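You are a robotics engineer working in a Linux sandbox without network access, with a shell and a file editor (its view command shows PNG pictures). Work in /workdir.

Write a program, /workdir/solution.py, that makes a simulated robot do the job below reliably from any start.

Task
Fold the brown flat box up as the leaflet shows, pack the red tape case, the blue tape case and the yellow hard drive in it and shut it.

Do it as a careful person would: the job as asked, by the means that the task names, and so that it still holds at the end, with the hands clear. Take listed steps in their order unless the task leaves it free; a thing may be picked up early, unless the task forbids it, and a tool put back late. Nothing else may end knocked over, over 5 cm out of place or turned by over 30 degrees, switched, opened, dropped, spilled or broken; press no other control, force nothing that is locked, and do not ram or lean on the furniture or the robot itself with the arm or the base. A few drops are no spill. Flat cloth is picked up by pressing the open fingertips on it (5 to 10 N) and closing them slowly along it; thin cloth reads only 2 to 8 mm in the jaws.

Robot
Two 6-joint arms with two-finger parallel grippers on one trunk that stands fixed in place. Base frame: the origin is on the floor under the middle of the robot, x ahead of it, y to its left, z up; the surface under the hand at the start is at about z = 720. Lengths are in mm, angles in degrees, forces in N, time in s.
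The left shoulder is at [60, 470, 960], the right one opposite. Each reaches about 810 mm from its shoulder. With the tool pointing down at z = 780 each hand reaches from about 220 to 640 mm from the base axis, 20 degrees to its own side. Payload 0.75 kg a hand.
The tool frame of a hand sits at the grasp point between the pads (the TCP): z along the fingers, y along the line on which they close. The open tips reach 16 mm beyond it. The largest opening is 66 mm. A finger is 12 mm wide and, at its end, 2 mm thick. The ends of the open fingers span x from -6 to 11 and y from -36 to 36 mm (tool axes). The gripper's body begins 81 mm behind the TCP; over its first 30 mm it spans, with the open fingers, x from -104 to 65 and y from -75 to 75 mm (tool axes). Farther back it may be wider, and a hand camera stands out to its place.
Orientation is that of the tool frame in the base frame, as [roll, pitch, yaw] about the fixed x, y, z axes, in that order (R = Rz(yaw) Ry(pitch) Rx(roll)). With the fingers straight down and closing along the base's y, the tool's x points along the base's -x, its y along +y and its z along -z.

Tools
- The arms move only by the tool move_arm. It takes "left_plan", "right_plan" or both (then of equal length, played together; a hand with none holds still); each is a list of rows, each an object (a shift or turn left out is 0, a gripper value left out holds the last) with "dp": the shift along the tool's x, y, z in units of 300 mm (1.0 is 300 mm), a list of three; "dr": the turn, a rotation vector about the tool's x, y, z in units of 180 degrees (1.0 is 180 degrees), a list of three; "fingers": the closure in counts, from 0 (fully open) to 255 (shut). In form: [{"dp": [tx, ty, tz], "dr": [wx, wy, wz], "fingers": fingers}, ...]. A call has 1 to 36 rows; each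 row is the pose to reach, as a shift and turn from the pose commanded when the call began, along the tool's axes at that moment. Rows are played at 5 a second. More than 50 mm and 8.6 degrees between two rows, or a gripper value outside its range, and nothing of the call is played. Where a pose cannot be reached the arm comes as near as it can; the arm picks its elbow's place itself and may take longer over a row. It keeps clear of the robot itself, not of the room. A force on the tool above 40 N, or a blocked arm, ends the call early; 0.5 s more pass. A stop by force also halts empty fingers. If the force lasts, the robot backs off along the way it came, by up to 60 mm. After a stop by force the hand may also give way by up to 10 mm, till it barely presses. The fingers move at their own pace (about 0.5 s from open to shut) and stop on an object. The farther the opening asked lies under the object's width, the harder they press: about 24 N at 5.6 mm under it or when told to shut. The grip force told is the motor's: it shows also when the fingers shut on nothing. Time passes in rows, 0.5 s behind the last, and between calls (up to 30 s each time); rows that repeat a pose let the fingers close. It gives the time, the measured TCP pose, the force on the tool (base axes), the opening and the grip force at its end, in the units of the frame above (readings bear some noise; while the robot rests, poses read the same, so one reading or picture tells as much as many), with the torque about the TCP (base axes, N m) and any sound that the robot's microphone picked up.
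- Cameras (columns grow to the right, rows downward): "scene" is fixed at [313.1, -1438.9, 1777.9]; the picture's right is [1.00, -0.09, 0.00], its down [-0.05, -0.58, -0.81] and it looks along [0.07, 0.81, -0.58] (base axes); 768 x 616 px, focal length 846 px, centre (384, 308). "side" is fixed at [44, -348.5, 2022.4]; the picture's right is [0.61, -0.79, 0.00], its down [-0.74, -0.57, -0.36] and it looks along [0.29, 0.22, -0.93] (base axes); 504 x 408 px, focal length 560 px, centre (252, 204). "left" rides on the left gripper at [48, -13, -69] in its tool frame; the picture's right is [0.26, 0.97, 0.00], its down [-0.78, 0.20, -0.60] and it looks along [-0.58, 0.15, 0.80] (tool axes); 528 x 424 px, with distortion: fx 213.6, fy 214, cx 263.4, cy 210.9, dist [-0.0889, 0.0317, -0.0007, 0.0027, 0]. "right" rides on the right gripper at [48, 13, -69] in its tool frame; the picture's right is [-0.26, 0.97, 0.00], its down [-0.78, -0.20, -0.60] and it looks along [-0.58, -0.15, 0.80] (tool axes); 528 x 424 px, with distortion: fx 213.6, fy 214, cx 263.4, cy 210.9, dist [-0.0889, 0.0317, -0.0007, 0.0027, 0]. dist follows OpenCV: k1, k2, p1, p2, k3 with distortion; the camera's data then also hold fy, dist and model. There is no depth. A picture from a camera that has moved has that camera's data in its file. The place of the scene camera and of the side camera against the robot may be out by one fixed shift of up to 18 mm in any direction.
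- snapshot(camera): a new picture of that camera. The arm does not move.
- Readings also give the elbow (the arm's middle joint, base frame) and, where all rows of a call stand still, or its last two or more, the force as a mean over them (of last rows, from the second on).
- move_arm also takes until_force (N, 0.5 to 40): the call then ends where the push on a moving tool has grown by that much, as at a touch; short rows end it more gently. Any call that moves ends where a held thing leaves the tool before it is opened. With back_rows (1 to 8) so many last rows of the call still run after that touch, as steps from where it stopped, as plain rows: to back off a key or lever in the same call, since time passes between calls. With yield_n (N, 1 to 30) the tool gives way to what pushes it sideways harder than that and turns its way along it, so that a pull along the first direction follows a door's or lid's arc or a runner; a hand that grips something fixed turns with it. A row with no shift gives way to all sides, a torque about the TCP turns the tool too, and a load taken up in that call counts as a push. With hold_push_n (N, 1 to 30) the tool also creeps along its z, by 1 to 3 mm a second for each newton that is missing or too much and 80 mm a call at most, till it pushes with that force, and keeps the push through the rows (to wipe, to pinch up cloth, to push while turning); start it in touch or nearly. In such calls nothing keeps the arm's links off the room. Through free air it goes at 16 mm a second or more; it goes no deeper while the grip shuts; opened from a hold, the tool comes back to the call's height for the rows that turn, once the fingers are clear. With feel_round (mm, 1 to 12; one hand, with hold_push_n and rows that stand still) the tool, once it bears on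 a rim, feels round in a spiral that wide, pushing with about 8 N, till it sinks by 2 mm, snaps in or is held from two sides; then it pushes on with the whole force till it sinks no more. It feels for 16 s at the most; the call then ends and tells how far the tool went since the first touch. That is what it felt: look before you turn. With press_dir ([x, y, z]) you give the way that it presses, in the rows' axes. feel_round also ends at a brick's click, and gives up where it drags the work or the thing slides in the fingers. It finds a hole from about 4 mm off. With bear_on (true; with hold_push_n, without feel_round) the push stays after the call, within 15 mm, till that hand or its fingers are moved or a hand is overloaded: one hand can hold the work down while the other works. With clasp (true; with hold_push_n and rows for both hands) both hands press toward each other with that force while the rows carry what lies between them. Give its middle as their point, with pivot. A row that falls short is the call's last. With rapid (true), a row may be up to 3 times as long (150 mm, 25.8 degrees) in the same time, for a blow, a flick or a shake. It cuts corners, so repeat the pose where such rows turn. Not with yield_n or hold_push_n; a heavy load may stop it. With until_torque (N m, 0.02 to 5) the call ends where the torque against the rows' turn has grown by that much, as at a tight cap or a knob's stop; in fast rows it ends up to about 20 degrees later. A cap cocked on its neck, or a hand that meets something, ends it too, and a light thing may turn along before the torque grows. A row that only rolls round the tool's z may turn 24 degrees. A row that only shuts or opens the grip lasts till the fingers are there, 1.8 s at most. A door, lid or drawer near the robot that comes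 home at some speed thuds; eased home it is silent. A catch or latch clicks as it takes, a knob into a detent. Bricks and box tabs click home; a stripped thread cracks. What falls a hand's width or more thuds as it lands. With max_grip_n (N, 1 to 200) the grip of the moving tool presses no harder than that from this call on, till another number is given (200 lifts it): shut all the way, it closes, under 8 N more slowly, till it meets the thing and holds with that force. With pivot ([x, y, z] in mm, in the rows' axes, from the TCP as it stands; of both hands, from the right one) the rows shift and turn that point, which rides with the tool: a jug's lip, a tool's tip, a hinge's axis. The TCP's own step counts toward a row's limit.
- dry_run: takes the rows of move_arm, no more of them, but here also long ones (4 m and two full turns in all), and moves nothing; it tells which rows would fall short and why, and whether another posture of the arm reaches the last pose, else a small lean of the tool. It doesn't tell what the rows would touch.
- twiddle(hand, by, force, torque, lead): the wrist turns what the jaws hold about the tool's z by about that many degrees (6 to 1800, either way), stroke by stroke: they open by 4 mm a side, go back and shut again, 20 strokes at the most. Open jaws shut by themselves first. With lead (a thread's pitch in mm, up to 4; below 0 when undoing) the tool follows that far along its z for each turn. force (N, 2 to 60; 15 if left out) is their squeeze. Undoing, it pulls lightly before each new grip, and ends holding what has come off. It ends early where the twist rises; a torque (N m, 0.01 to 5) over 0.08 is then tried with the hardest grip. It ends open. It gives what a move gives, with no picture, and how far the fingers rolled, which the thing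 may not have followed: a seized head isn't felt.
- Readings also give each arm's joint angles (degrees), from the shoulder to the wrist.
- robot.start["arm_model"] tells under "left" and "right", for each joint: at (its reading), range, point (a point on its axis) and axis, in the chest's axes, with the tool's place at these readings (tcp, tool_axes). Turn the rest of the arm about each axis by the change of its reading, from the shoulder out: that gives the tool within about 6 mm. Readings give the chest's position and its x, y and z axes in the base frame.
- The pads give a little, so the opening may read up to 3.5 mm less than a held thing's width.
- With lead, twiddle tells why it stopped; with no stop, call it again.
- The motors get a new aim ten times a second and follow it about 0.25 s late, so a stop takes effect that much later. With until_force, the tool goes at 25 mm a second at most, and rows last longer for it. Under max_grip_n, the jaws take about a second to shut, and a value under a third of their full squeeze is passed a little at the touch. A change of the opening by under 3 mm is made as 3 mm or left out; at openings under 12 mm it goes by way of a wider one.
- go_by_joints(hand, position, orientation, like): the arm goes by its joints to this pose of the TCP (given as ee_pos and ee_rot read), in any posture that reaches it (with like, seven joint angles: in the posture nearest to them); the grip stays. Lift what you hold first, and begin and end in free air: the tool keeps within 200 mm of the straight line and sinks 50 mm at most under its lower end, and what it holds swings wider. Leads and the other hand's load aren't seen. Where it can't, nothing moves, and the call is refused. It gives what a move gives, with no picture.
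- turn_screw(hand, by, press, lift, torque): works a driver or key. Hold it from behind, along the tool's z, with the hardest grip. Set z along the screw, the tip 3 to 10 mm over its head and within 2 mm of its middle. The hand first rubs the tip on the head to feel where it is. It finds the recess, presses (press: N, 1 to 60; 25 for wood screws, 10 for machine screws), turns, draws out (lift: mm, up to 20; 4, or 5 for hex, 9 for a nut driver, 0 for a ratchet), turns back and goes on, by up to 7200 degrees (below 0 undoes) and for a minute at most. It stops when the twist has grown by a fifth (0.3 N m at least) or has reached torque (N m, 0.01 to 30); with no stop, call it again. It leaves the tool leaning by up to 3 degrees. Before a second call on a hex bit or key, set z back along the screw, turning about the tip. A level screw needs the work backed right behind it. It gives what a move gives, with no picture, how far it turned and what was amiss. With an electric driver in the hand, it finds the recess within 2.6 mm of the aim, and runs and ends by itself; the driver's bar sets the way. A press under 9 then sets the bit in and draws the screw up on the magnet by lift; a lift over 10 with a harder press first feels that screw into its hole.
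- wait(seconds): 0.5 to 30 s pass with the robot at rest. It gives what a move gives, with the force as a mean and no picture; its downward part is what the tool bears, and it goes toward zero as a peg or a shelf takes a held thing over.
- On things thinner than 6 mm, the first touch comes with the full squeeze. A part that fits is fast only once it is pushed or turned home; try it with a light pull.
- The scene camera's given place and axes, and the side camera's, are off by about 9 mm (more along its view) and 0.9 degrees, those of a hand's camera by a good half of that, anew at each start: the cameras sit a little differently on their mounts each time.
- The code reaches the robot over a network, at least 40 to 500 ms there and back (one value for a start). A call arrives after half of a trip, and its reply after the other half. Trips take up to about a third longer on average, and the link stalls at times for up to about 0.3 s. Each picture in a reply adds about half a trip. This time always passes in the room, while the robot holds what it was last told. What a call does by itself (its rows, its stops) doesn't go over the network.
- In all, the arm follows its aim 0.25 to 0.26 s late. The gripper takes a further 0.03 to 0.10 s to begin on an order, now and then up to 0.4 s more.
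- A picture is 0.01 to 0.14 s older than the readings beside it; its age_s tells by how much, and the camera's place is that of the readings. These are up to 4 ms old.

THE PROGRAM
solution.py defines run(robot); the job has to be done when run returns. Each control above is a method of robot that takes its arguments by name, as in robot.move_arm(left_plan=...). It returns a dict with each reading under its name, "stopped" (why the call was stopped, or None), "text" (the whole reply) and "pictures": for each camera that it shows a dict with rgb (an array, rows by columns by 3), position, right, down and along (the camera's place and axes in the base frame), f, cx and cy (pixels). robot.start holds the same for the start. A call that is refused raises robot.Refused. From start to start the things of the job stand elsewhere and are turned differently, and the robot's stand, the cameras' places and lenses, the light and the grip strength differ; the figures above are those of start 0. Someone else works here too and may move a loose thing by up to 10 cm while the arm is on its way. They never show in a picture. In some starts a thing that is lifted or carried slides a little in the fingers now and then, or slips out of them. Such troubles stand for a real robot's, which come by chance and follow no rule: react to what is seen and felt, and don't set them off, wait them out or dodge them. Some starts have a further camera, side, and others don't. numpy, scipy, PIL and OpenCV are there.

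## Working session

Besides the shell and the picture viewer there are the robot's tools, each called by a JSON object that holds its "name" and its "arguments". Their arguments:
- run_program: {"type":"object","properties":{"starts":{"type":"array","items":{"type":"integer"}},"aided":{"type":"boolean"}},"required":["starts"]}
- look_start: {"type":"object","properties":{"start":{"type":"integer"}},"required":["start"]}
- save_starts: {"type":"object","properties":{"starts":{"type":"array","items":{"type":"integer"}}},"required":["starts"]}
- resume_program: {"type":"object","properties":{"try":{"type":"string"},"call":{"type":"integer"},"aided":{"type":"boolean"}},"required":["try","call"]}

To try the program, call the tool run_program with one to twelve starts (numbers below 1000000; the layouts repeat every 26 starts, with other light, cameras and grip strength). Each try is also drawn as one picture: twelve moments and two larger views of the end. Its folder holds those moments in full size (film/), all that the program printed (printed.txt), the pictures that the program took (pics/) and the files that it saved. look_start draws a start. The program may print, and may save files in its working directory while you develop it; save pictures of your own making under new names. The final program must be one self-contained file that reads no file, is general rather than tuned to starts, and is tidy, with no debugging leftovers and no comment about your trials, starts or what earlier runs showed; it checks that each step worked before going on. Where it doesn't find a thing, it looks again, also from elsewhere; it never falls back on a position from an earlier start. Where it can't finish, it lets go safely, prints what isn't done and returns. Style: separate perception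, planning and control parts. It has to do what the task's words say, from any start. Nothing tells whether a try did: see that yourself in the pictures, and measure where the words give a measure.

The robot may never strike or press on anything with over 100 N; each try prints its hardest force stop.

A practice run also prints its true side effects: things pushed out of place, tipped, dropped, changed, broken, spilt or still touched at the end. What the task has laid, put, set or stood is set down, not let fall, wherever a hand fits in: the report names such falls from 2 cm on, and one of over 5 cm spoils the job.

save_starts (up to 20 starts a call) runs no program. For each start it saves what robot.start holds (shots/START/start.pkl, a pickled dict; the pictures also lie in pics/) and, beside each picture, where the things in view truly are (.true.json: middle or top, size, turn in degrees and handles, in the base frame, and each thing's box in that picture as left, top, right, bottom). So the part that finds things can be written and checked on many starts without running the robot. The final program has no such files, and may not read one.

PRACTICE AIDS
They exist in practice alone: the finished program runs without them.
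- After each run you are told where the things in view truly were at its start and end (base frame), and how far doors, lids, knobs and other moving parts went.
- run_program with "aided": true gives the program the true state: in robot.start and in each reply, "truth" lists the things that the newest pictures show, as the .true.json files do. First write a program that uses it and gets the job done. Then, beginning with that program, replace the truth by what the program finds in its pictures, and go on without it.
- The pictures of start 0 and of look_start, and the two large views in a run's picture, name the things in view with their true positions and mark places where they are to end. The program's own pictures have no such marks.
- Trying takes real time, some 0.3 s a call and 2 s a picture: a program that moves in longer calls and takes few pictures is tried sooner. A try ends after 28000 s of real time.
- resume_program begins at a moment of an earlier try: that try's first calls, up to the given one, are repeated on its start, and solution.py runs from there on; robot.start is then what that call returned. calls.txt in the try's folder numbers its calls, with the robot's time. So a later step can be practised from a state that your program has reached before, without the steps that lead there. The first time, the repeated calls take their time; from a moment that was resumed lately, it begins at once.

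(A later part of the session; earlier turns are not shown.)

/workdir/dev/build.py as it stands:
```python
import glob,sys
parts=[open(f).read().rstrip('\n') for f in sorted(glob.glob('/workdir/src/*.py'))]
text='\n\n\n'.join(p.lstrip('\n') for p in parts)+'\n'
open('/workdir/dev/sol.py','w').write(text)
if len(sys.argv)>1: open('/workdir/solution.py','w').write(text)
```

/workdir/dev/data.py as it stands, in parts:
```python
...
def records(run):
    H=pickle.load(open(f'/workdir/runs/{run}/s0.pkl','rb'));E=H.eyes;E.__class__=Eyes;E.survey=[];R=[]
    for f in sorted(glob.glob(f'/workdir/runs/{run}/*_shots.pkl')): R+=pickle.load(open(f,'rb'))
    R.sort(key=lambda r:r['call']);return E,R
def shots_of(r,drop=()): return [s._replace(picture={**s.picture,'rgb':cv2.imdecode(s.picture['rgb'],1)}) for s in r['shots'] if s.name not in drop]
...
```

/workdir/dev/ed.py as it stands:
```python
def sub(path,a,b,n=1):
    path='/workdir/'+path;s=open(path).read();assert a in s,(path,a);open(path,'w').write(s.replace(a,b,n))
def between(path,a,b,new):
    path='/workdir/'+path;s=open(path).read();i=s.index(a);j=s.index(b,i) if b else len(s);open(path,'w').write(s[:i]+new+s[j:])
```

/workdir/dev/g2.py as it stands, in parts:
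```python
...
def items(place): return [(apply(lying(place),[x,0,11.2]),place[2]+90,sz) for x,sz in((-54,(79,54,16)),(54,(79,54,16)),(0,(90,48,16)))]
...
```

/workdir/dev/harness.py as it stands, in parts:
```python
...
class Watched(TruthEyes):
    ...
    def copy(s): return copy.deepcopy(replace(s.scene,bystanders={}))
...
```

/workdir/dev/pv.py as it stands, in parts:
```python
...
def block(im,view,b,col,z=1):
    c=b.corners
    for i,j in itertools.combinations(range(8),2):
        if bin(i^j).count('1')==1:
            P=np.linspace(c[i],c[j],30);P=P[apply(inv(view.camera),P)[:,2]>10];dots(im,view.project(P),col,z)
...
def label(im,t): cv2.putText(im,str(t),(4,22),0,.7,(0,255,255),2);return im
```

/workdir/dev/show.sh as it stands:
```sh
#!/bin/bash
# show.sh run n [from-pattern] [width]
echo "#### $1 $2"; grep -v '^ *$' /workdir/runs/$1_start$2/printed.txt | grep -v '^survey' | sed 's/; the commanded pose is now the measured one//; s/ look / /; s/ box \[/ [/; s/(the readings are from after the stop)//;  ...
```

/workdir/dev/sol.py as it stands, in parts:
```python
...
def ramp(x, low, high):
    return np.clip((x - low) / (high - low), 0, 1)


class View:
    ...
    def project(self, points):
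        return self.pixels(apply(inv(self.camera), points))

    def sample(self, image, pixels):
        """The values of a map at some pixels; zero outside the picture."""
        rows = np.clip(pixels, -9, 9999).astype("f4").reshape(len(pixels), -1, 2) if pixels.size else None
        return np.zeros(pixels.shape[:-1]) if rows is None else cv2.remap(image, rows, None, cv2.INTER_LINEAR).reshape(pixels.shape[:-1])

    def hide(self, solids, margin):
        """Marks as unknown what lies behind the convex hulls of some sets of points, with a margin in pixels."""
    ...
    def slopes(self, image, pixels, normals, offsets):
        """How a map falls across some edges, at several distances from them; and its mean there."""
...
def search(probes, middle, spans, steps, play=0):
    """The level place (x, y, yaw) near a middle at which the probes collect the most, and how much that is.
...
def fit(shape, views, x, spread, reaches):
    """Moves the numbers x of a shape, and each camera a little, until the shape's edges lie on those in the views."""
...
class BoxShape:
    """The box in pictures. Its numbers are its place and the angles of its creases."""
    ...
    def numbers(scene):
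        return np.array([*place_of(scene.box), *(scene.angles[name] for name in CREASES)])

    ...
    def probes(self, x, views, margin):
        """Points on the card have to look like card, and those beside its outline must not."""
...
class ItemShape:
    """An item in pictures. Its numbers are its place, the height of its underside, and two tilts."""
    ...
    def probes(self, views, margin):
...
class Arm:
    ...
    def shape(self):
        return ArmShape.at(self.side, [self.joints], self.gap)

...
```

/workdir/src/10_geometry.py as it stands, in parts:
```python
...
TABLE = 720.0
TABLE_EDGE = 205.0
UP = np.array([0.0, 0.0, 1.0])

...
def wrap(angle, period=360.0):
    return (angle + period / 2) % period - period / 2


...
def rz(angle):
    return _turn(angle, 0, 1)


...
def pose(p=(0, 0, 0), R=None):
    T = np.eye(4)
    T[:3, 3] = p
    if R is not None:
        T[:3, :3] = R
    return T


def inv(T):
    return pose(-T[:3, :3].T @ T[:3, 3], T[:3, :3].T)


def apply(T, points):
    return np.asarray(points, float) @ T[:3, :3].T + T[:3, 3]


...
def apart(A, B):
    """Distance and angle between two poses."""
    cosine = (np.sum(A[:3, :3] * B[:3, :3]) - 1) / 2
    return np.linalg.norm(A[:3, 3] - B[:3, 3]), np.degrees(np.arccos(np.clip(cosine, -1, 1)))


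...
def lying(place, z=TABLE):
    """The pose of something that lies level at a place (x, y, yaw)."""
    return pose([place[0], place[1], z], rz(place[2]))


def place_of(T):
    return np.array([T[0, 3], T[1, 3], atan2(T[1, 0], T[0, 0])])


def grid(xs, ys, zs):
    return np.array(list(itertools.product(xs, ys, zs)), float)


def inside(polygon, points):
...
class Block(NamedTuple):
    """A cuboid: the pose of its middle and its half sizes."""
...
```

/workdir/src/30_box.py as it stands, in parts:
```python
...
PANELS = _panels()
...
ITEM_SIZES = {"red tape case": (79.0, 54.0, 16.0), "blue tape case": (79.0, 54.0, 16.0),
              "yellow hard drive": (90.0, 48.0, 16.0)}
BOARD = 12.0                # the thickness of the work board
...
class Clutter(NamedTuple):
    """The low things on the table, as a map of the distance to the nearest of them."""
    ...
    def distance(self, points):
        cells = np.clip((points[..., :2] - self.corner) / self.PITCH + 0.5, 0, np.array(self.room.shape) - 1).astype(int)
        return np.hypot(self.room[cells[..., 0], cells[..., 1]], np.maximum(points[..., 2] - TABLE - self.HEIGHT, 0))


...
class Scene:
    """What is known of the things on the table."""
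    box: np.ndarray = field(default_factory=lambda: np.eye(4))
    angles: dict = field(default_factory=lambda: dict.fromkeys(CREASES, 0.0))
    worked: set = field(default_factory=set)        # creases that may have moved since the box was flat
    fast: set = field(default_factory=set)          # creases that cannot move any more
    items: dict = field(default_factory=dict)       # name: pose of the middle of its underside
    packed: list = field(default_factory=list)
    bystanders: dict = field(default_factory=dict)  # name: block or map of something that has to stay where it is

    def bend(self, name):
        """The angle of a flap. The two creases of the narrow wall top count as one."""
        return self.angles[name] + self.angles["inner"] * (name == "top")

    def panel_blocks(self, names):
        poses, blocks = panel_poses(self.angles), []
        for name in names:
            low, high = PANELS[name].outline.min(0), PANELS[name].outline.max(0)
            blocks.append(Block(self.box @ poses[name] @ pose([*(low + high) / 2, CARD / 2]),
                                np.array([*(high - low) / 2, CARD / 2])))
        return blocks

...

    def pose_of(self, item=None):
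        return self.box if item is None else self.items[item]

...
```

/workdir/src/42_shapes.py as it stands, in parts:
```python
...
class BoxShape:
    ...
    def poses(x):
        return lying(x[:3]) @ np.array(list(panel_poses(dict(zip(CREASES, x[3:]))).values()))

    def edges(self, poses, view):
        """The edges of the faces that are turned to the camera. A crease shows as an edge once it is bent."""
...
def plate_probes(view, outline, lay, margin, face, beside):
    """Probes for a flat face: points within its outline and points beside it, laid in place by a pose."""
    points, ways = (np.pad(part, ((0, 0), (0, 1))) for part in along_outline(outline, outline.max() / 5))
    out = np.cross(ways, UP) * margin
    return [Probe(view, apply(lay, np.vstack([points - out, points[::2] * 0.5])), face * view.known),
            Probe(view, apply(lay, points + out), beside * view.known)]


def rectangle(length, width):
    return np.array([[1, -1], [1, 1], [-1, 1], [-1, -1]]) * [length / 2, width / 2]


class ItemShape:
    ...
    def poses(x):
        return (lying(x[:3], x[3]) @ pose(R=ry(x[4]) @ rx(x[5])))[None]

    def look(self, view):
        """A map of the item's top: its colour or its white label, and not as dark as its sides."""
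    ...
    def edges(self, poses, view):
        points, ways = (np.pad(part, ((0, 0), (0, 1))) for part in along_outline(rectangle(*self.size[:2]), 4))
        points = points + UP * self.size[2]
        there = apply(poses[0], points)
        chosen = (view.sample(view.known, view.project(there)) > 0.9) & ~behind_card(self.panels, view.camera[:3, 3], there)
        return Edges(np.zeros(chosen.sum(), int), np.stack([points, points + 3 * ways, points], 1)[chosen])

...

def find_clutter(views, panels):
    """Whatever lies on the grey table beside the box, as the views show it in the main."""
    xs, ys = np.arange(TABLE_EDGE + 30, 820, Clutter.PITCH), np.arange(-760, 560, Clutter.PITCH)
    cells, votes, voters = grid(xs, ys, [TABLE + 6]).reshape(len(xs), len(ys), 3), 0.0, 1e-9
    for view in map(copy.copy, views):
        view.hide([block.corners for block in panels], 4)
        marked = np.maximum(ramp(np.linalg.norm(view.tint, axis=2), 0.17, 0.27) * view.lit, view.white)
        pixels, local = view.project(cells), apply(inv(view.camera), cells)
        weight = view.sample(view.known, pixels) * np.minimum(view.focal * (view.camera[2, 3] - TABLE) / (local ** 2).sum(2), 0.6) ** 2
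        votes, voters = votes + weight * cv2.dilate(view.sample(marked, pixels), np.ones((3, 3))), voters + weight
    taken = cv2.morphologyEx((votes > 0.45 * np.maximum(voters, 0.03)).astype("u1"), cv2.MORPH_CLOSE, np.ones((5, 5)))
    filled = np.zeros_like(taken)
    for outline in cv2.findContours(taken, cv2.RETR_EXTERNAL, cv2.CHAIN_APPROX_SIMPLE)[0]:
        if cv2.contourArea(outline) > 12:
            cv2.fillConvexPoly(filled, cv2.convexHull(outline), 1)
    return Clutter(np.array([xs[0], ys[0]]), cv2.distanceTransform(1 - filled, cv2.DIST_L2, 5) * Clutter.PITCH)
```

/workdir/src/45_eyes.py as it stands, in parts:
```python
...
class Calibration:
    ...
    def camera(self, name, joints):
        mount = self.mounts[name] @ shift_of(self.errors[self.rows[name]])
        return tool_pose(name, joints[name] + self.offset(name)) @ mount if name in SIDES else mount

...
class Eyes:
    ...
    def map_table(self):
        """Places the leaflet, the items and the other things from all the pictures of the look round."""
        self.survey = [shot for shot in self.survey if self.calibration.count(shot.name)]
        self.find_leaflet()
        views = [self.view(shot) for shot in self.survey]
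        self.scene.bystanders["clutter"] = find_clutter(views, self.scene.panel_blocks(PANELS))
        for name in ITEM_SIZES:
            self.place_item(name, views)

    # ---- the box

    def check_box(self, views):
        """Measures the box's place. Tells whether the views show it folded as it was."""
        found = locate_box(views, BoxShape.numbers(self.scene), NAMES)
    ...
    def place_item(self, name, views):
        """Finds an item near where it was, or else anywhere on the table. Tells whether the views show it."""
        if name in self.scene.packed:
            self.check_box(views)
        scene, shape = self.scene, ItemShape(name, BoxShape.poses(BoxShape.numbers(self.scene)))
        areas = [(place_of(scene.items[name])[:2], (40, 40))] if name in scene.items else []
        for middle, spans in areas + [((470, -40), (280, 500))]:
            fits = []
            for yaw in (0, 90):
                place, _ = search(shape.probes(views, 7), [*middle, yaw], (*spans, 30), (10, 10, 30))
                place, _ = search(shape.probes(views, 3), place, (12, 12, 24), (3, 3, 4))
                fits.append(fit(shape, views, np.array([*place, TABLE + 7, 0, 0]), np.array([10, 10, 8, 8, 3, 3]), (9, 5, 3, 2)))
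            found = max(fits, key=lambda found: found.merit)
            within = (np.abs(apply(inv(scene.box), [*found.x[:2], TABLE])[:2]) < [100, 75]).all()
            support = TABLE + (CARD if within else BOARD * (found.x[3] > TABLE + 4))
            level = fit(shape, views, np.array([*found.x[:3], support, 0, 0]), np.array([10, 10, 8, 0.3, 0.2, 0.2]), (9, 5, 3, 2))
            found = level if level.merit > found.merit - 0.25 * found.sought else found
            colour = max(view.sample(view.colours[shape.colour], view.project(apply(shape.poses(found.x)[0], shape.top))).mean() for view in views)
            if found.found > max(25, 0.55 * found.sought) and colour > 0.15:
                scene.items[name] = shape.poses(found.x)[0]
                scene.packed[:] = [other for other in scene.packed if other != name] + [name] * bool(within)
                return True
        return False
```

```bash
cd /workdir/src; sed -n 75,170p 40_views.py; sed -n 95,251p 42_shapes.py; cat ../dev/ed.py; cat /tmp/dry_all.txt | cut -c1-200 | tail -n +12 | grep -v " ok .*[^m]-x" | grep "FAIL\|room"
```

```text
    points: np.ndarray
    suits: np.ndarray


def search(probes, middle, spans, steps, play=0):
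    """The level place (x, y, yaw) near a middle at which the probes collect the most, and how much that is.

    The views may disagree on the place by 'play' steps.
    """
    xs, ys, yaws = (m + np.arange(-(span // step), span // step + 1) * step for m, span, step in zip(middle, spans, steps))
    shifts, totals = grid(xs, ys, [TABLE]).reshape(len(xs), len(ys), 3), {}
    for view, points, suits in probes:
        moved = apply(inv(view.camera), shifts).reshape(-1, 1, 3).astype("f4")
        for row, yaw in zip(totals.setdefault(view, np.zeros((len(yaws), len(moved)))), yaws if len(points) else ()):
            row += view.sample(suits, view.pixels(moved + (points @ rz(yaw).T @ view.camera[:3, :3]).astype("f4"))).sum(1)
    totals = np.reshape(list(totals.values()), (-1, len(yaws), len(xs), len(ys)))
    total = (0.2 * totals + 0.8 * maximum_filter(totals, (1, 1, 2 * play + 1, 2 * play + 1))).sum(0)
    turn, i, j = np.unravel_index(total.argmax(), total.shape)
    return np.array([*shifts[i, j, :2], yaws[turn]]), total.max()


class Edges(NamedTuple):
    """The points of a thing's edges that a camera sees, in the frames of the thing's parts.

    Each has three places: on the edge, a little farther along it with the outside to the right, and across the rim.
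    """
    part: np.ndarray
    places: np.ndarray

    def at(self, poses):
        T = poses[self.part]
        return self.places @ T[:, :3, :3].transpose(0, 2, 1) + T[:, None, :3, 3]

    def drawn(self, view, poses):
        """In a picture: their pixels, their outward normals, their lengths, and the widths of their rims."""
        pixels, onward, beyond = view.project(self.at(poses)).transpose(1, 0, 2)
        lengths = np.linalg.norm(onward - pixels, axis=1) + 1e-9
        normals = (onward - pixels)[:, ::-1] * [-1, 1] / lengths[:, None]
        return pixels, normals, lengths, np.maximum(((beyond - pixels) * normals).sum(1), 0)


class Fit(NamedTuple):
    x: np.ndarray
    cameras: list               # the corrected pose of each view's camera
    information: np.ndarray     # of the pictures, on x and then on each camera's six numbers
    spread: np.ndarray          # how well x is known
    found: int                  # edge points that agree with the pictures
    sought: int

    @property
    def merit(self):
        return 2 * self.found - self.sought


def match(shape, view, x, reach):
    """The visible edges of a shape, and for each the edge of the picture that lies within a reach (mm) of it."""
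    poses = shape.poses(x)
    edges = shape.edges(poses, view)
    pixels, normals, lengths, rims = edges.drawn(view, poses)
    scale = view.focal / np.maximum(apply(inv(view.camera), edges.at(poses)[:, 0])[:, 2], 30)
    reaches = np.clip(reach * scale, 2.0, 30.0)
    offsets = np.arange(-np.ceil(reaches.max(initial=2)), np.ceil(reaches.max(initial=2)) + 0.1, 0.5)
    strength = shape.strength(view, pixels, normals, rims, offsets)
    rows, best = np.arange(len(pixels)), (strength * ramp(np.abs(offsets) / reaches[:, None], 1.6, 0.4)).argmax(1)
    before, peak, after = (strength[rows, np.clip(best + k, 0, len(offsets) - 1)] for k in (-1, 0, 1))
    offset = offsets[best] + np.clip((before - after) / np.minimum(before - 2 * peak + after, -1e-6), -2, 2) / 4
    noise = np.hypot(np.hypot(0.3, 0.35 * scale), (reaches - 2) / 4)
    return edges, pixels + offset[:, None] * normals, normals, ramp(peak, 0.25, 1) * np.minimum(lengths / 3, 1), noise


def fit(shape, views, x, spread, reaches):
    """Moves the numbers x of a shape, and each camera a little, until the shape's edges lie on those in the views."""
    count, views = len(x), [copy.copy(view) for view in views]
    given, prior = [view.camera for view in views], np.concatenate([spread] + [view.slack for view in views]) ** -2.0
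    change = np.zeros(len(prior))
    for reach in reaches:
        matches = [match(shape, view, x + change[:count], reach) for view in views]
        for _ in range(3):
            here, *nudged = (shape.poses(x + change[:count] + step) for step in np.vstack([np.zeros(count), np.eye(count) * 0.01]))
            H, pull, found = np.zeros((len(prior), len(prior))), prior * change, 0
            for index, (view, (edges, aims, normals, weights, noise)) in enumerate(zip(views, matches)):
                points, J = edges.at(here)[:, 0], np.zeros((len(aims), len(prior)))
                local = apply(inv(view.camera), points)
                error = ((view.pixels(local) - aims) * normals).sum(1) / noise
                slope = np.column_stack([normals, -(normals * local[:, :2]).sum(1) / local[:, 2]]) * (view.focal / local[:, 2] / noise)[:, None]
                for column, poses in enumerate(nudged):
                    J[:, column] = ((edges.at(poses)[:, 0] - points) @ view.camera[:3, :3] * slope).sum(1) / 0.01
                J[:, count + 6 * index:][:, :6] = -np.hstack([slope, np.radians(np.cross(local, slope))])
                share = weights / (1 + (error / 1.5) ** 2) / 8      # neighbouring points err together
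                H, pull = H + J.T @ (J * share[:, None]), pull + J.T @ (share * error)
                found += int(((np.abs(error) < 2.5) & (weights > 0.2)).sum())
            change -= np.linalg.solve(H + np.diag(prior), pull)
            for view, camera, shift in zip(views, given, change[count:].reshape(-1, 6)):
                view.camera = camera @ shift_of(shift)
    return Fit(x + change[:count], [view.camera for view in views], H, np.diag(np.linalg.inv(H + np.diag(prior)))[:count] ** 0.5,
               found, sum(len(aims) for _, aims, *_ in matches))
        poses, total = self.poses(x), 0.0
        chosen = np.isin(FACE_PANEL, RIM_PANEL[self.trusted])
        faces, fronts = on_panels(poses, FACE_PANEL[chosen], FACE_POINTS[chosen]), poses[FACE_PANEL[chosen], :3, 2]
        for view in views:
            edges = self.edges(poses, view)
            pixels, normals, lengths, rims = edges.drawn(view, poses)
            strength = self.strength(view, pixels, normals, rims, np.arange(-1, 1.1, 0.5) if view.name in SIDES else np.arange(-0.5, 0.6, 0.5))
            _, cell, sharing = np.unique((pixels // 3) @ [1, 4096], return_inverse=True, return_counts=True)
            cut = (edges.places[:, 0] != edges.places[:, 2]).any(1)
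            total += (ramp(strength.max(1), 0.2, 1) - np.where(cut, 0.4, 0.25)) @ (np.minimum(lengths / 2, 1) / sharing[cell])
            sights, pixels = view.camera[:3, 3] - faces, view.project(faces)
            facing = (sights * fronts).sum(1) / np.linalg.norm(sights, axis=1)
            bright = (np.sign(facing) * fronts[:, 2] > 0.6) & ~behind_card(poses, view.camera[:3, 3], faces)
            total -= 0.8 * np.where(bright, view.sample(view.dull, pixels), view.sample(view.bare, pixels)) @ np.abs(facing)
        return total

    def probes(self, x, views, margin):
        """Points on the card have to look like card, and those beside its outline must not."""
        poses, home, probes = self.poses(x), inv(lying(x[:3])), []
        rim = np.flatnonzero(self.trusted)[::3]
        inner, outer = (on_panels(poses, RIM_PANEL[rim], (RIM_POINTS + UP * CARD / 2 + RIM_OUT * out)[rim]) for out in (-margin, margin))
        for view in views:
            within, beside = (behind_card(poses, view.camera[:3, 3], points, np.inf) for points in (inner, outer))
            probes += [Probe(view, apply(home, inner[within & ~beside]), view.card * view.plain - view.bare),
                       Probe(view, apply(home, inner[within & beside][::3]), -2 * view.bare),
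                       Probe(view, apply(home, outer[~beside]), -view.card * view.plain)]
        return probes


def find_box(shape, views, x, spans):
    """The numbers of the box after a search for its place, within some spans of where x has it, and their score."""
    place, _ = search(shape.probes(x, views, 9), x[:3], spans, (9, 9, 4))
    x = np.concatenate([place, x[3:]])
    place, total = search(shape.probes(x, views, 3.5), place, (9, 9, 5), (3, 3, 1.25))
    return np.concatenate([place, x[3:]]), total


def seen_by(views, found):
    """The views with their cameras where a fit has put them."""
    views = [copy.copy(view) for view in views]
    for view, camera in zip(views, found.cameras):
        view.camera = camera
    return views


def locate_box(views, x, trusted):
    """The fit of the trusted panels to the views, near where x has the box or else farther off. None if there is none."""
    shape, spread = BoxShape(trusted), np.array([20, 20, 5] + [2] * len(CREASES))
    for spans in (None, (27, 27, 8), (135, 135, 40)):
        start = find_box(shape, views, x, spans)[0] if spans else x
        found = fit(shape, views, start, spread, (8, 4, 2))
        if found.found > max(40, 0.44 * found.sought) and (spans or np.abs(found.x - x)[:3].max() < 4):
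            return found
    return None


SCAN_STEPS = {"back": 1.4, "lid": 1.6, "front": 2.5}    # long panels need finer steps than 4 degrees


def scan_crease(views, x, name, span, doubt):
    """The angle of a crease at which the views agree best with what it carries, and its lead over any other peak.

    It lies within a span of the angle in x, and leaving that by more than the doubt has a cost.
    """
    shape, index, step = BoxShape(carried_by(name)), 3 + CREASES.index(name), SCAN_STEPS.get(name, 4.0)
    angles = x[index] + np.arange(-(span // step), span // step + 1) * step
    angles = angles[(angles > (-64 if name in EARS else -6)) & (angles < 128) | (angles == x[index])]
    scores = np.array([shape.agreement(np.where(np.arange(len(x)) == index, angle, x), views) for angle in angles])
    scores = np.convolve(np.pad(scores, 1, "edge"), [0.2, 0.6, 0.2], "valid") - np.log1p(((angles - x[index]) / doubt) ** 2)
    best = scores.argmax()
    return angles[best], scores[best] - scores[np.abs(angles - angles[best]) > 18].max(initial=-99)


def read_creases(views, guesses, touched, loose):
    """The numbers that suit the views best, from some guesses, and the least lead among the touched creases."""
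    moved, readings = [name for name in carried_by(*touched) if name in touched or name in EARS], []
    for x in np.array(guesses):
        leads = {}
        for name in moved * min(len(moved), 2):
            x[3 + CREASES.index(name)], leads[name] = scan_crease(views, x, name, 180 if name in touched and name not in leads else 34, 25 if name in touched else 8)
        readings.append((BoxShape().agreement(x, views) - 2 * len(readings), min(map(leads.get, touched), default=99), x))
    _, lead, x = max(readings, key=lambda reading: reading[0])
    for name in CREASES:
        if name in loose and name not in moved:
            x[3 + CREASES.index(name)], _ = scan_crease(views, x, name, (12 if name in SCAN_STEPS else 24) if touched else 180, 2)
    return x, lead


def plate_probes(view, outline, lay, margin, face, beside):
    """Probes for a flat face: points within its outline and points beside it, laid in place by a pose."""
    points, ways = (np.pad(part, ((0, 0), (0, 1))) for part in along_outline(outline, outline.max() / 5))
    out = np.cross(ways, UP) * margin
    return [Probe(view, apply(lay, np.vstack([points - out, points[::2] * 0.5])), face * view.known),
            Probe(view, apply(lay, points + out), beside * view.known)]


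def rectangle(length, width):
    return np.array([[1, -1], [1, 1], [-1, 1], [-1, -1]]) * [length / 2, width / 2]


class ItemShape:
    """An item in pictures. Its numbers are its place, the height of its underside, and two tilts."""

    def __init__(self, name, panels):
        self.colour, self.size, self.panels = name.split()[0], np.array(ITEM_SIZES[name]), panels
        self.top = grid(np.linspace(-0.45, 0.45, 9), np.linspace(-0.45, 0.45, 7), [1]) * self.size
        self.looks = {}

    @staticmethod
    def poses(x):
        return (lying(x[:3], x[3]) @ pose(R=ry(x[4]) @ rx(x[5])))[None]

    def look(self, view):
        """A map of the item's top: its colour or its white label, and not as dark as its sides."""
        if (key := id(view.tint)) not in self.looks:
            colour, light = view.colours[self.colour], view.channels[2 * (self.colour == "blue")]
            level = np.percentile(light[colour > 0.8], 60) if (colour > 0.8).sum() > 30 else 100.0
            whole = cv2.morphologyEx(np.minimum(colour + view.white, 1), cv2.MORPH_CLOSE, np.ones((5, 5)))
            self.looks[key] = whole * ramp(light / level, 0.3, 0.9)
        return self.looks[key]

    def edges(self, poses, view):
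        points, ways = (np.pad(part, ((0, 0), (0, 1))) for part in along_outline(rectangle(*self.size[:2]), 4))
        points = points + UP * self.size[2]
        there = apply(poses[0], points)
        chosen = (view.sample(view.known, view.project(there)) > 0.9) & ~behind_card(self.panels, view.camera[:3, 3], there)
        return Edges(np.zeros(chosen.sum(), int), np.stack([points, points + 3 * ways, points], 1)[chosen])

    def strength(self, view, pixels, normals, rims, offsets):
        return view.slopes(self.look(view), pixels, normals, offsets)[0] / 0.45

    def probes(self, views, margin):
        probes = []
        for view in views:
            colour = view.colours[self.colour]
            face = colour + 0.3 * view.white - 0.6 * view.lit * (1 - self.look(view))
            probes += plate_probes(view, rectangle(*self.size[:2]), pose(UP * 22), margin, face, -colour)
        return probes


LEAFLET = (420.0, 297.0)
LEAFLET_LAY = pose(R=rx(60)) @ pose([0, LEAFLET[1] / 2, 0])     # it leans back from its lower edge, toward +y


def find_leaflet(views, near):
    """The block of the bright leaflet that stands on the table; None if no view shows it."""
    def probes(margin):
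        return [probe for view in views for bright in [view.light * (1 - 0.5 * view.card) / 255]
                for probe in plate_probes(view, rectangle(*LEAFLET), LEAFLET_LAY, margin, bright - 0.3, 0.3 - np.maximum(bright, 0.3))]

    place, _ = search(probes(25), [near[0] + 150, near[1], -90], (260, 400, 100), (20, 20, 10))
    place, _ = search(probes(10), place, (24, 24, 10), (6, 6, 2))
    place, total = search(probes(4), place, (6, 6, 2), (2, 2, 0.7))
    half = np.array([LEAFLET[0] / 2 + 4, LEAFLET[1] / 2 + 4, 20])
    return Block(lying(place) @ LEAFLET_LAY @ pose([0, 0, 3 - half[2]]), half) if total > 4 else None


def sub(path,a,b,n=1):
    path='/workdir/'+path;s=open(path).read();assert a in s,(path,a);open(path,'w').write(s.replace(a,b,n))
def between(path,a,b,new):
    path='/workdir/'+path;s=open(path).read();i=s.index(a);j=s.index(b,i) if b else len(s);open(path,'w').write(s[:i]+new+s[j:])
13 ok sim 945 cpu 65 up: r>415,-168,180| in: r>373,-198,180| wall: r>373,-149,140| flaps: r>433,-149,172| ears: r>368,-105,188| box: room-1| box:turn 139.93522756212863
```

```bash
cd /workdir/dev; export OMP_NUM_THREADS=1 OPENBLAS_NUM_THREADS=1; cat t15.py t16.py | cut -c1-220; ./show.sh 061 9 | sed 's/ *$//; s/saved s[0-9] at call//; s/  */ /g' | tr '\n' '|' | grep -o "done raise.*" | cut -c1-1800; python3 t15.py 061/9:727 061/9:735
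```

```text
from data import *
import sys
# run:call -> overlay of an item record: truth green, estimate yellow, and the 'look' map
rows=[]
for a in sys.argv[1:]:
    run,call=a.split(':');run=run.replace('/','_start');E,R=records(run);r=[r for r in R if r['call']==int(call)][0];E.scene=copy.deepcopy(r['scene']);name=r['arg']
    shots=shots_of(r);views=[E.view(s) for s in shots];ok=E.place_item(name,views);sh=ItemShape(name,BoxShape.poses(BoxShape.numbers(E.scene)));row=[]
    T=E.scene.box@inv(r['box'])@r['items'][name];print(ok,(inv(E.scene.box)@E.scene.items[name])[:3,3],(inv(E.scene.box)@T)[:3,3])
    for s,v in zip(shots,views):
        c=v.project(T[:3,3][None])[0].astype(int);h=int(v.focal*70/np.linalg.norm(v.camera[:3,3]-T[:3,3]));z=200/(2*h)
        for base in (rgb_of(s,v),np.repeat((sh.look(v)*255).clip(0,255).astype('u1')[...,None],3,2)):
            im=cv2.resize(cv2.getRectSubPix(base,(2*h+1,2*h+1),(float(c[0]),float(c[1]))),(200,200),interpolation=cv2.INTER_CUBIC)
            for P,col in ((T,(0,255,0)),(E.scene.items[name],(255,255,0))):
                px=sh.edges(P[None],v).drawn(v,P[None])[0]
                for p in ((px-c)*200/(2*h+1)+99.5).astype(int): cv2.circle(im,tuple(map(int,p)),0,col,-1)
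            row.append(im)
    rows.append(np.hstack((row+[row[0]*0]*6)[:6]))
cv2.imwrite('/workdir/viz/m.png',np.vstack(rows)[...,::-1])
from data import *
import sys
def one(run):
    E,R=records(run);out=[];bias=None
    for r in R:
        if r['kind']=='check' and bias is None or r['kind']=='item':
            E.scene=copy.deepcopy(r['scene']);views=[E.view(s) for s in shots_of(r)]
            if bias is None:
                E.scene.box=r['box'];E.check_box(views);bias=E.scene.box[:3,3]-r['box'][:3,3]
        if r['kind']!='item': continue
        name=r['arg'];T=pose(bias)@r['items'][name];E.scene.box=pose(bias)@r['box'];E.scene.angles.update(r['angles'])
        ok=E.place_item(name,views);P=E.scene.items[name];e=np.r_[(P[:3,3]-T[:3,3])@T[:3,:3],wrap(place_of(P)[2]-place_of(T)[2],180)]
        out.append((run,r['call'],name[0],ok,e,name in E.scene.packed))
    return out
if __name__=='__main__':
    O=sum(mp.Pool(2).map(one,['057_start5','058_start0','058_start9','058_start22','059_start7','059_start3']),[])
    for c in 'rby':
        for p in (0,1):
            e=np.array([o[4] for o in O if o[2]==c and o[5]==p and o[3]]);print(c,'in' if p else 'out',len(e),'rms',np.sqrt((e**2).mean(0)),'max',np.abs(e).max(0))
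    print([(o[0][1:],o[1],o[2],o[3],o[4].round().tolist()) for o in O if not o[3] or np.abs(o[4]).max()>4])
done raise the back wall cpu 5 693 t 1008.2|698 item blu [ -18 -345 12 -51]|716 item blu [-53 6 3 89]|720 item red [ 49 -292 12 -51]|724 item red [ 49 -292 12 -52]|727 item red [ 39 -279 12 -52] ERR[-11. 13. 0. -1.]|731 item red [ 49 -292 12 -52]|735 item red [ 39 -279 12 -52] ERR[-11. 13. 0. -1.]|pack the red tape case: things do not stay where they are seen|742 t1056|747 item red [ 48 -293 12 -52]|751 item red [ 49 -293 12 -52]|770 item red [48 12 3 90]|789 item blu [-59 6 3 88]|793 item red [ 58 15 3 -87]|797 item yel [ -84 -397 12 -52]|801 item yel [ -83 -397 12 -52]|822 item yel [ -3 4 3 -90]|826 item red [ 59 15 3 -86]|831 item red [ 59 15 3 -86]|841 item red [ 54 18 3 -86]|845 item blu [-65 7 3 87]|849 item blu [-64 7 3 87]|860 item blu [-58 4 3 88]|== done pack the box cpu 10 860 t 1169.0|turn 157.49422936234697|short -6.773072857748048|893 t1246 *ba=87 *li=95 *tu=24(84)|== done shut the box cpu 4 893 t 1245.6|FINISHED [385, -30] -171.0 fr=89 to=82 in=97 ba=87 li=95 tu=84 rs=90 rfe=90 rbe=89 rw=91 ls=90 lfe=90 lbe=89 lw=92|
True [  38.8 -278.9   11.9] [  49.7 -291.9   12. ]
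True [  38.8 -279.1   11.9] [  49.7 -291.9   12. ]
```

View /workdir/viz/m.png

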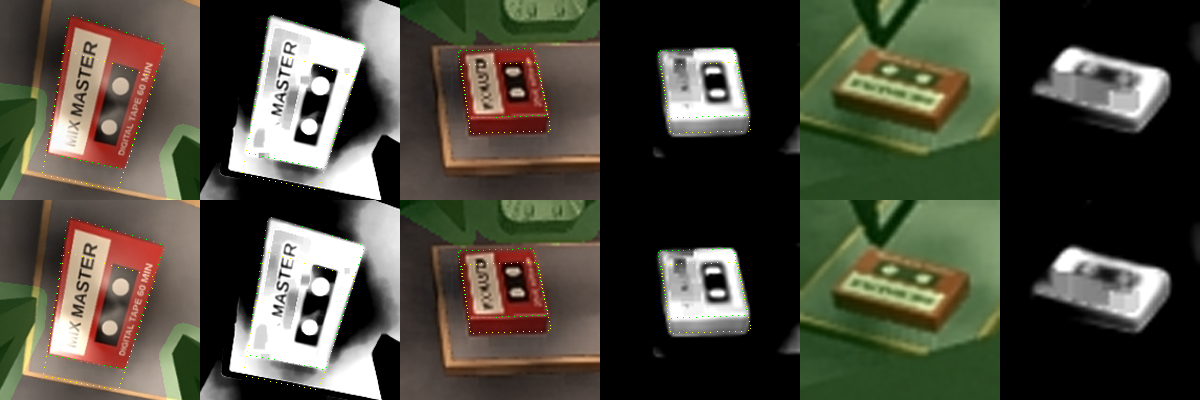

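```bash
cd /workdir/dev; export OMP_NUM_THREADS=1 OPENBLAS_NUM_THREADS=1; cp -r ../src /tmp/src_c11; cat data.py | cut -c1-200
sed -i "s/\['057_start5','058_start0','058_start9','058_start22','059_start7','059_start3'\]/['057_start5','058_start0','058_start9','058_start22','059_start7','059_start3','061_start0','061_start9','061_start22']/" t16.py; time python3 t16.py
cat > /tmp/e1.py <<'E'
from ed import *
sub('src/10_geometry.py','TABLE_EDGE = 205.0\n','')
sub('src/30_box.py','''    bystanders: dict = field(default_factory=dict)  # name: block or map of something that has to stay where it is
''','''    bystanders: dict = field(default_factory=dict)  # name: block or map of something that has to stay where it is
    edge: float = 190.0                             # the x at which the table begins
''')
sub('src/30_box.py','''    def pose_of(self''','''    def on_board(self):
        """The items that lie on the work board, the one nearest to its middle first."""
        board = self.bystanders.get("board")
        names = [name for name, T in self.items.items() if board and board.distance(T[:3, 3]) < 6]
        return sorted(names, key=lambda name: apart(board.pose, self.items[name])[0])

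    def move_board(self, move):
        self.items.update({name: move @ self.items[name] for name in self.on_board()})
        self.bystanders["board"] = self.bystanders["board"]._replace(pose=move @ self.bystanders["board"].pose)

    def pose_of(self''')
between('src/42_shapes.py','def find_clutter',None,'''def find_edge(views):
    """The x of the table's near edge: the last straight step in colour that the views agree on."""
    xs, ys, steps = np.arange(180.0, 300, 3), np.arange(-540, 260, 8), []
    for view in views:
        pixels = view.project(grid(xs, ys, [TABLE]).reshape(len(xs), len(ys), 3))
        shades = np.log([view.sample(channel, pixels) + 8 for channel in view.channels])
        shades[:, view.sample(view.known, pixels) < 0.99] = np.nan
        steps.append(np.abs(shades[:, 4:] - shades[:, :-4]).max(0))
    rows = [row[np.isfinite(row)] for row in np.hstack(steps)]
    return max([Scene.edge] + [x - 6 for x, row in zip(xs[2:], rows) if len(row) > 25 and np.median(row) > 0.16])


def find_bystanders(views, edge, items):
    """Whatever lies on the grey table, as the views show it in the main: the board under the items, and the rest."""
    xs, ys = np.arange(edge + 10, 820, Clutter.PITCH), np.arange(-760, 560, Clutter.PITCH)
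    cells, votes, voters = grid(xs, ys, [TABLE + 6]).reshape(len(xs), len(ys), 3), 0.0, 1e-9
    for view in views:
        marked = np.maximum(ramp(np.linalg.norm(view.tint, axis=2), 0.17, 0.27) * view.lit, view.white)
        pixels, local = view.project(cells), apply(inv(view.camera), cells)
        sharpness = np.minimum(view.focal * (view.camera[2, 3] - TABLE) / (local ** 2).sum(2), 0.6)
        weight = view.sample(view.known, pixels) * sharpness ** 2
        votes, voters = votes + weight * cv2.dilate(view.sample(marked, pixels), np.ones((3, 3))), voters + weight
    taken = cv2.morphologyEx((votes > 0.45 * np.maximum(voters, 0.03)).astype("u1"), cv2.MORPH_CLOSE, np.ones((5, 5)))
    filled, found = np.zeros_like(taken), {}
    for outline in map(cv2.convexHull, cv2.findContours(taken, cv2.RETR_EXTERNAL, cv2.CHAIN_APPROX_SIMPLE)[0]):
        corners = cells[outline[:, 0, 1], outline[:, 0, 0], :2]
        middle, size, yaw = cv2.minAreaRect(corners.astype("f4"))
        if 3e4 < np.prod(size) < 5.5e4 and any(inside(corners, T[:2, 3]) for T in items):
            found["board"] = Block(lying([*middle, yaw], TABLE + BOARD / 2), np.array([*size, BOARD]) / 2)
        elif cv2.contourArea(outline) > 12:
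            cv2.fillConvexPoly(filled, outline, 1)
    room = cv2.distanceTransform(1 - filled, cv2.DIST_L2, 5) * Clutter.PITCH
    return {**found, "clutter": Clutter(cells[0, 0, :2], room)}
''')
sub('src/45_eyes.py','''        self.scene.bystanders["clutter"] = find_clutter(views, self.scene.panel_blocks(PANELS))
        for name in ITEM_SIZES:
            self.place_item(name, views)
''','''        for name in ITEM_SIZES:
            self.place_item(name, views)
        for view in views:
            view.hide([block.corners for block in self.scene.panel_blocks(PANELS)], 4)
        self.scene.edge = find_edge(views)
        self.scene.bystanders.update(find_bystanders(views, self.scene.edge, self.scene.items.values()))
''')
# items
between('src/42_shapes.py','    def look(self, view):','    def edges(self, poses, view):\n        points, ways = (np.pad','''    def look(self, view):
        """Two maps of the item's top, which is not as dark as its sides: its colour with all that this encloses, and
        that together with any white, which may be its label."""
        if (key := id(view.tint)) not in self.looks:
            colour, light = view.colours[self.colour], view.channels[2 * (self.colour == "blue")]
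            bright = ramp(light / (np.percentile(light[colour > 0.8], 60) if (colour > 0.8).sum() > 30 else 100), 0.3, 0.9)
            outlines = cv2.findContours((colour > 0.5).astype("u1"), cv2.RETR_EXTERNAL, cv2.CHAIN_APPROX_SIMPLE)[0]
            enclosed = cv2.erode(cv2.drawContours(np.zeros_like(colour), outlines, -1, 1, cv2.FILLED), np.ones((3, 3)))
            holes = enclosed * cv2.dilate(enclosed * (colour < 0.5), np.ones((5, 5)))
            whole = cv2.morphologyEx(np.minimum(colour + view.white, 1), cv2.MORPH_CLOSE, np.ones((5, 5)))
            self.looks[key] = [np.maximum(part * bright, holes) for part in (colour, whole)]
        return self.looks[key]

''')
sub('src/42_shapes.py','''        return view.slopes(self.look(view), pixels, normals, offsets)[0] / 0.45
''','''        coloured, whole = (view.slopes(part, pixels, normals, offsets)[0] for part in self.look(view))
        return np.maximum(0.7 * coloured, whole) / 0.45
''')
sub('src/42_shapes.py','''(1 - self.look(view))''','''(1 - self.look(view)[1])''')
sub('src/45_eyes.py','''                scene.items[name] = shape.poses(found.x)[0]
''','''                turned = name in scene.items and abs(wrap(found.x[2] - place_of(scene.items[name])[2])) > 90
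                scene.items[name] = shape.poses(found.x)[0] @ pose(R=rz(180 * turned))
''')
E
PYTHONPATH=.:$PYTHONPATH python3 /tmp/e1.py; python3 build.py; sed -i 's/sh.look(v)\*255/sh.look(v)[1]*255/' t15.py; time python3 t16.py
```

```text
from pv import *
import glob,multiprocessing as mp,os
def records(run):
    H=pickle.load(open(f'/workdir/runs/{run}/s0.pkl','rb'));E=H.eyes;E.__class__=Eyes;E.survey=[];R=[]
    for f in sorted(glob.glob(f'/workdir/runs/{run}/*_shots.pkl')): R+=pickle.load(open(f,'rb'))
    R.sort(key=lambda r:r['call']);return E,R
def shots_of(r,drop=()): return [s._replace(picture={**s.picture,'rgb':cv2.imdecode(s.picture['rgb'],1)}) for s in r['shots'] if s.name not in drop]
def truth_x(r): return np.array([*place_of(r['box']),*(r['angles'].get(n,0) for n in CREASES)])
def draw(shot,view,x,col=(0,255,255),im=None,z=1,shape=None):
    if im is None: im=cv2.resize(rgb_of(shot,view),None,fx=z,fy=z)
    shape=shape or BoxShape();P=shape.poses(x);dots(im,shape.edges(P,view).drawn(view,P)[0],col,z);return im
RUNS=['057_start5']+['058_start%d'%n for n in (0,1,9,13,14,22)]+['059_start%d'%n for n in (1,5,6,7)]
COL={'left':(255,60,60),'right':(255,0,255),'scene':(60,120,255),'side':(0,200,0),'sum':(255,255,255)}
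def curve(A,curves,mark,title,size=(220,130),span=None):
    im=np.zeros((size[1],size[0],3),'u1');X=lambda a:(np.asarray(a)-A[0])/(A[-1]-A[0])*(size[0]-8)+4
    cs={k:c-np.median(c) for k,c in curves.items()};hi=max(c.max() for c in cs.values())+1e-6;lo=max(min(c.min() for c in cs.values()),-hi*.6)
    cv2.line(im,(int(X(mark)),0),(int(X(mark)),size[1]),(120,120,0))
    for k,c in cs.items(): cv2.polylines(im,[np.c_[X(A),np.clip(size[1]-4-(c-lo)/(hi-lo)*(size[1]-22),0,size[1]-1)].astype('i4')],False,COL[k],1,cv2.LINE_AA)
    cv2.putText(im,'%s %.0f'%(title,hi),(3,12),0,.4,(255,255,0));im[:,-1]=60;im[-1]=60;return im
r out 15 rms [6.5 1.3 0.  0.5] max [17.6  2.3  0.1  1. ]
r in 26 rms [1.2 0.5 0.1 0.5] max [2.6 1.3 0.1 1.6]
b out 9 rms [1.5 1.9 0.  0.4] max [3.  4.5 0.  0.8]
b in 32 rms [1.1 0.6 0.6 0.4] max [2.4 1.2 3.2 1.6]
y out 11 rms [1.3 1.2 0.1 0.3] max [2.8 3.6 0.2 0.7]
y in 8 rms [1.3 0.8 0.  0.4] max [2.  1.5 0.1 1. ]
[('58_start22', 712, 'y', False, [7.0, 3.0, 0.0, 1.0]), ('59_start7', 660, 'b', True, [-1.0, 5.0, -0.0, -1.0]), ('61_start9', 727, 'r', True, [-18.0, -1.0, -0.0, -1.0]), ('61_start9', 735, 'r', True, [-17.0, -1.0, -0.0, -1.0])]
r out 15 rms [6.3 1.3 0.  0.5] max [17.3  2.3  0.1  1.1]
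r in 26 rms [1.3 0.5 0.1 0.6] max [2.6 1.3 0.1 1.6]
b out 9 rms [1.5 1.9 0.  0.4] max [3.  4.4 0.  0.7]
b in 32 rms [1.2 0.5 0.5 0.5] max [2.4 1.2 2.7 1.6]
y out 11 rms [1.3 1.2 0.1 0.3] max [2.8 3.6 0.2 0.7]
y in 9 rms [1.2 0.9 0.  0.4] max [2.  2.  0.1 1. ]
[('59_start7', 660, 'b', True, [-1.0, 4.0, -0.0, -1.0]), ('61_start9', 727, 'r', True, [-17.0, -1.0, -0.0, -1.0]), ('61_start9', 735, 'r', True, [-17.0, -1.0, -0.0, -1.0])]
real	0m32.637s
user	0m29.828s
sys	0m1.352s

real	0m32.186s
user	0m28.936s
sys	0m0.507s
```

```bash
cd /workdir/dev; export OMP_NUM_THREADS=1 OPENBLAS_NUM_THREADS=1; cat > /tmp/a6.py <<'E'
from data import *
E,R=records('061_start9');r=[r for r in R if r['call']==727][0];E.scene=S=copy.deepcopy(r['scene']);name=r['arg']
views=[E.view(s) for s in shots_of(r)];shape=ItemShape(name,BoxShape.poses(BoxShape.numbers(S)));p0=place_of(S.items[name]);print(p0,[v.name for v in views])
F=lambda p:fit(shape, views, np.array([*p, TABLE + 7, 0, 0]), np.array([10, 10, 8, 8, 3, 3]), (9, 5, 3, 2))
for yaw in (0,90):
    a,sa=search(shape.probes(views,7),[*p0[:2],yaw],(40,40,30),(10,10,30));b,sb=search(shape.probes(views,3),a,(12,12,24),(3,3,4));f=F(b);print(a,sa,b,sb,f.x,f.found,f.sought)
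f=F(p0);print(f.x,f.found,f.sought,search(shape.probes(views,3),p0,(3,3,4),(3,3,4)))
E
PYTHONPATH=.:$PYTHONPATH python3 /tmp/a6.py
```

```text
[288.9 255.7 136.4] ['left', 'scene', 'side']
[288.9 255.7 -30. ] 29.000375747680664 [297.9 246.7 -42. ] 36.925342082977295 [300.6 244.8 -43.9 730.6   0.9   0.4] 88 128
[298.9 235.7  60. ] 25.846619606018066 [301.9 229.7  48. ] 18.88995862007141 [302.1 227.3  46.5 728.5  -0.1  -0.2] 51 108
[289.1 255.5 136.5 732.1  -1.    0. ] 125 128 (array([288.9, 255.7, 136.4]), np.float64(33.729636430740356))
```

```bash
cd /workdir/dev; export OMP_NUM_THREADS=1 OPENBLAS_NUM_THREADS=1; cat > /tmp/e1.py <<'E'
from ed import *
between('src/42_shapes.py','''            colour = view.colours[self.colour]
            face =''','''            probes += plate_probes(view, rectangle(*self.size''','''            colour, (coloured, whole) = view.colours[self.colour], self.look(view)
            face = np.max([colour, coloured, 0.3 * view.white], 0) - 0.6 * view.lit * (1 - whole)
''')
between('src/45_eyes.py','''        areas = [(place_of''','''            found = max(fits''','''        last = [place_of(scene.items[name])] if name in scene.items else []
        for middle, spans in [(place[:2], (40, 40)) for place in last] + [((470, -40), (280, 500))]:
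            rough = [search(shape.probes(views, 7), [*middle, yaw], (*spans, 40), (10, 10, 20))[0] for yaw in (0, 90)]
            places = last + [search(shape.probes(views, 3), place, (12, 12, 20), (3, 3, 4))[0] for place in rough]
            fits = [fit(shape, views, np.array([*place, TABLE + 7, 0, 0]), np.array([10, 10, 8, 8, 3, 3]), (9, 5, 3, 2))
                    for place in places]
''')
E
PYTHONPATH=.:$PYTHONPATH python3 /tmp/e1.py; python3 build.py; PYTHONPATH=.:$PYTHONPATH python3 /tmp/a6.py; time python3 t16.py; cat /tmp/dry_all.txt | cut -c1-200 | tail -n +12 | grep "FAIL\|room"
```

```text
[288.9 255.7 136.4] ['left', 'scene', 'side']
[288.9 255.7 -30. ] 40.28569221496582 [297.9 246.7 -42. ] 47.510055065155036 [300.6 244.8 -43.9 730.6   0.9   0.4] 88 128
[298.9 235.7  60. ] 34.20095729827881 [298.9 238.7  60. ] 24.685327172279358 [300.2 234.6  59.7 725.2   1.9   0.5] 17 111
[289.1 255.5 136.5 732.1  -1.    0. ] 125 128 (array([288.9, 255.7, 136.4]), np.float64(45.620017290115356))
r out 15 rms [1.  1.3 0.  0.5] max [1.9 2.3 0.1 0.8]
r in 26 rms [1.3 0.5 0.1 0.6] max [2.6 1.3 0.1 1.6]
b out 9 rms [1.5 1.9 0.  0.4] max [3.  4.4 0.  0.7]
b in 32 rms [1.2 0.5 0.5 0.5] max [2.4 1.2 2.6 1.6]
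y out 11 rms [1.3 1.2 0.1 0.3] max [2.8 3.6 0.2 0.7]
y in 9 rms [1.2 0.9 0.  0.4] max [2.  2.  0.1 1. ]
[('59_start7', 660, 'b', True, [-1.0, 4.0, -0.0, -1.0])]
13 ok sim 945 cpu 65 up: r>415,-168,180| in: r>373,-198,180| wall: r>373,-149,140| flaps: r>433,-149,172| ears: r>368,-105,188| box: room-1| box:turn 139.93522756212863
real	0m23.653s
user	0m30.104s
sys	0m0.731s
```

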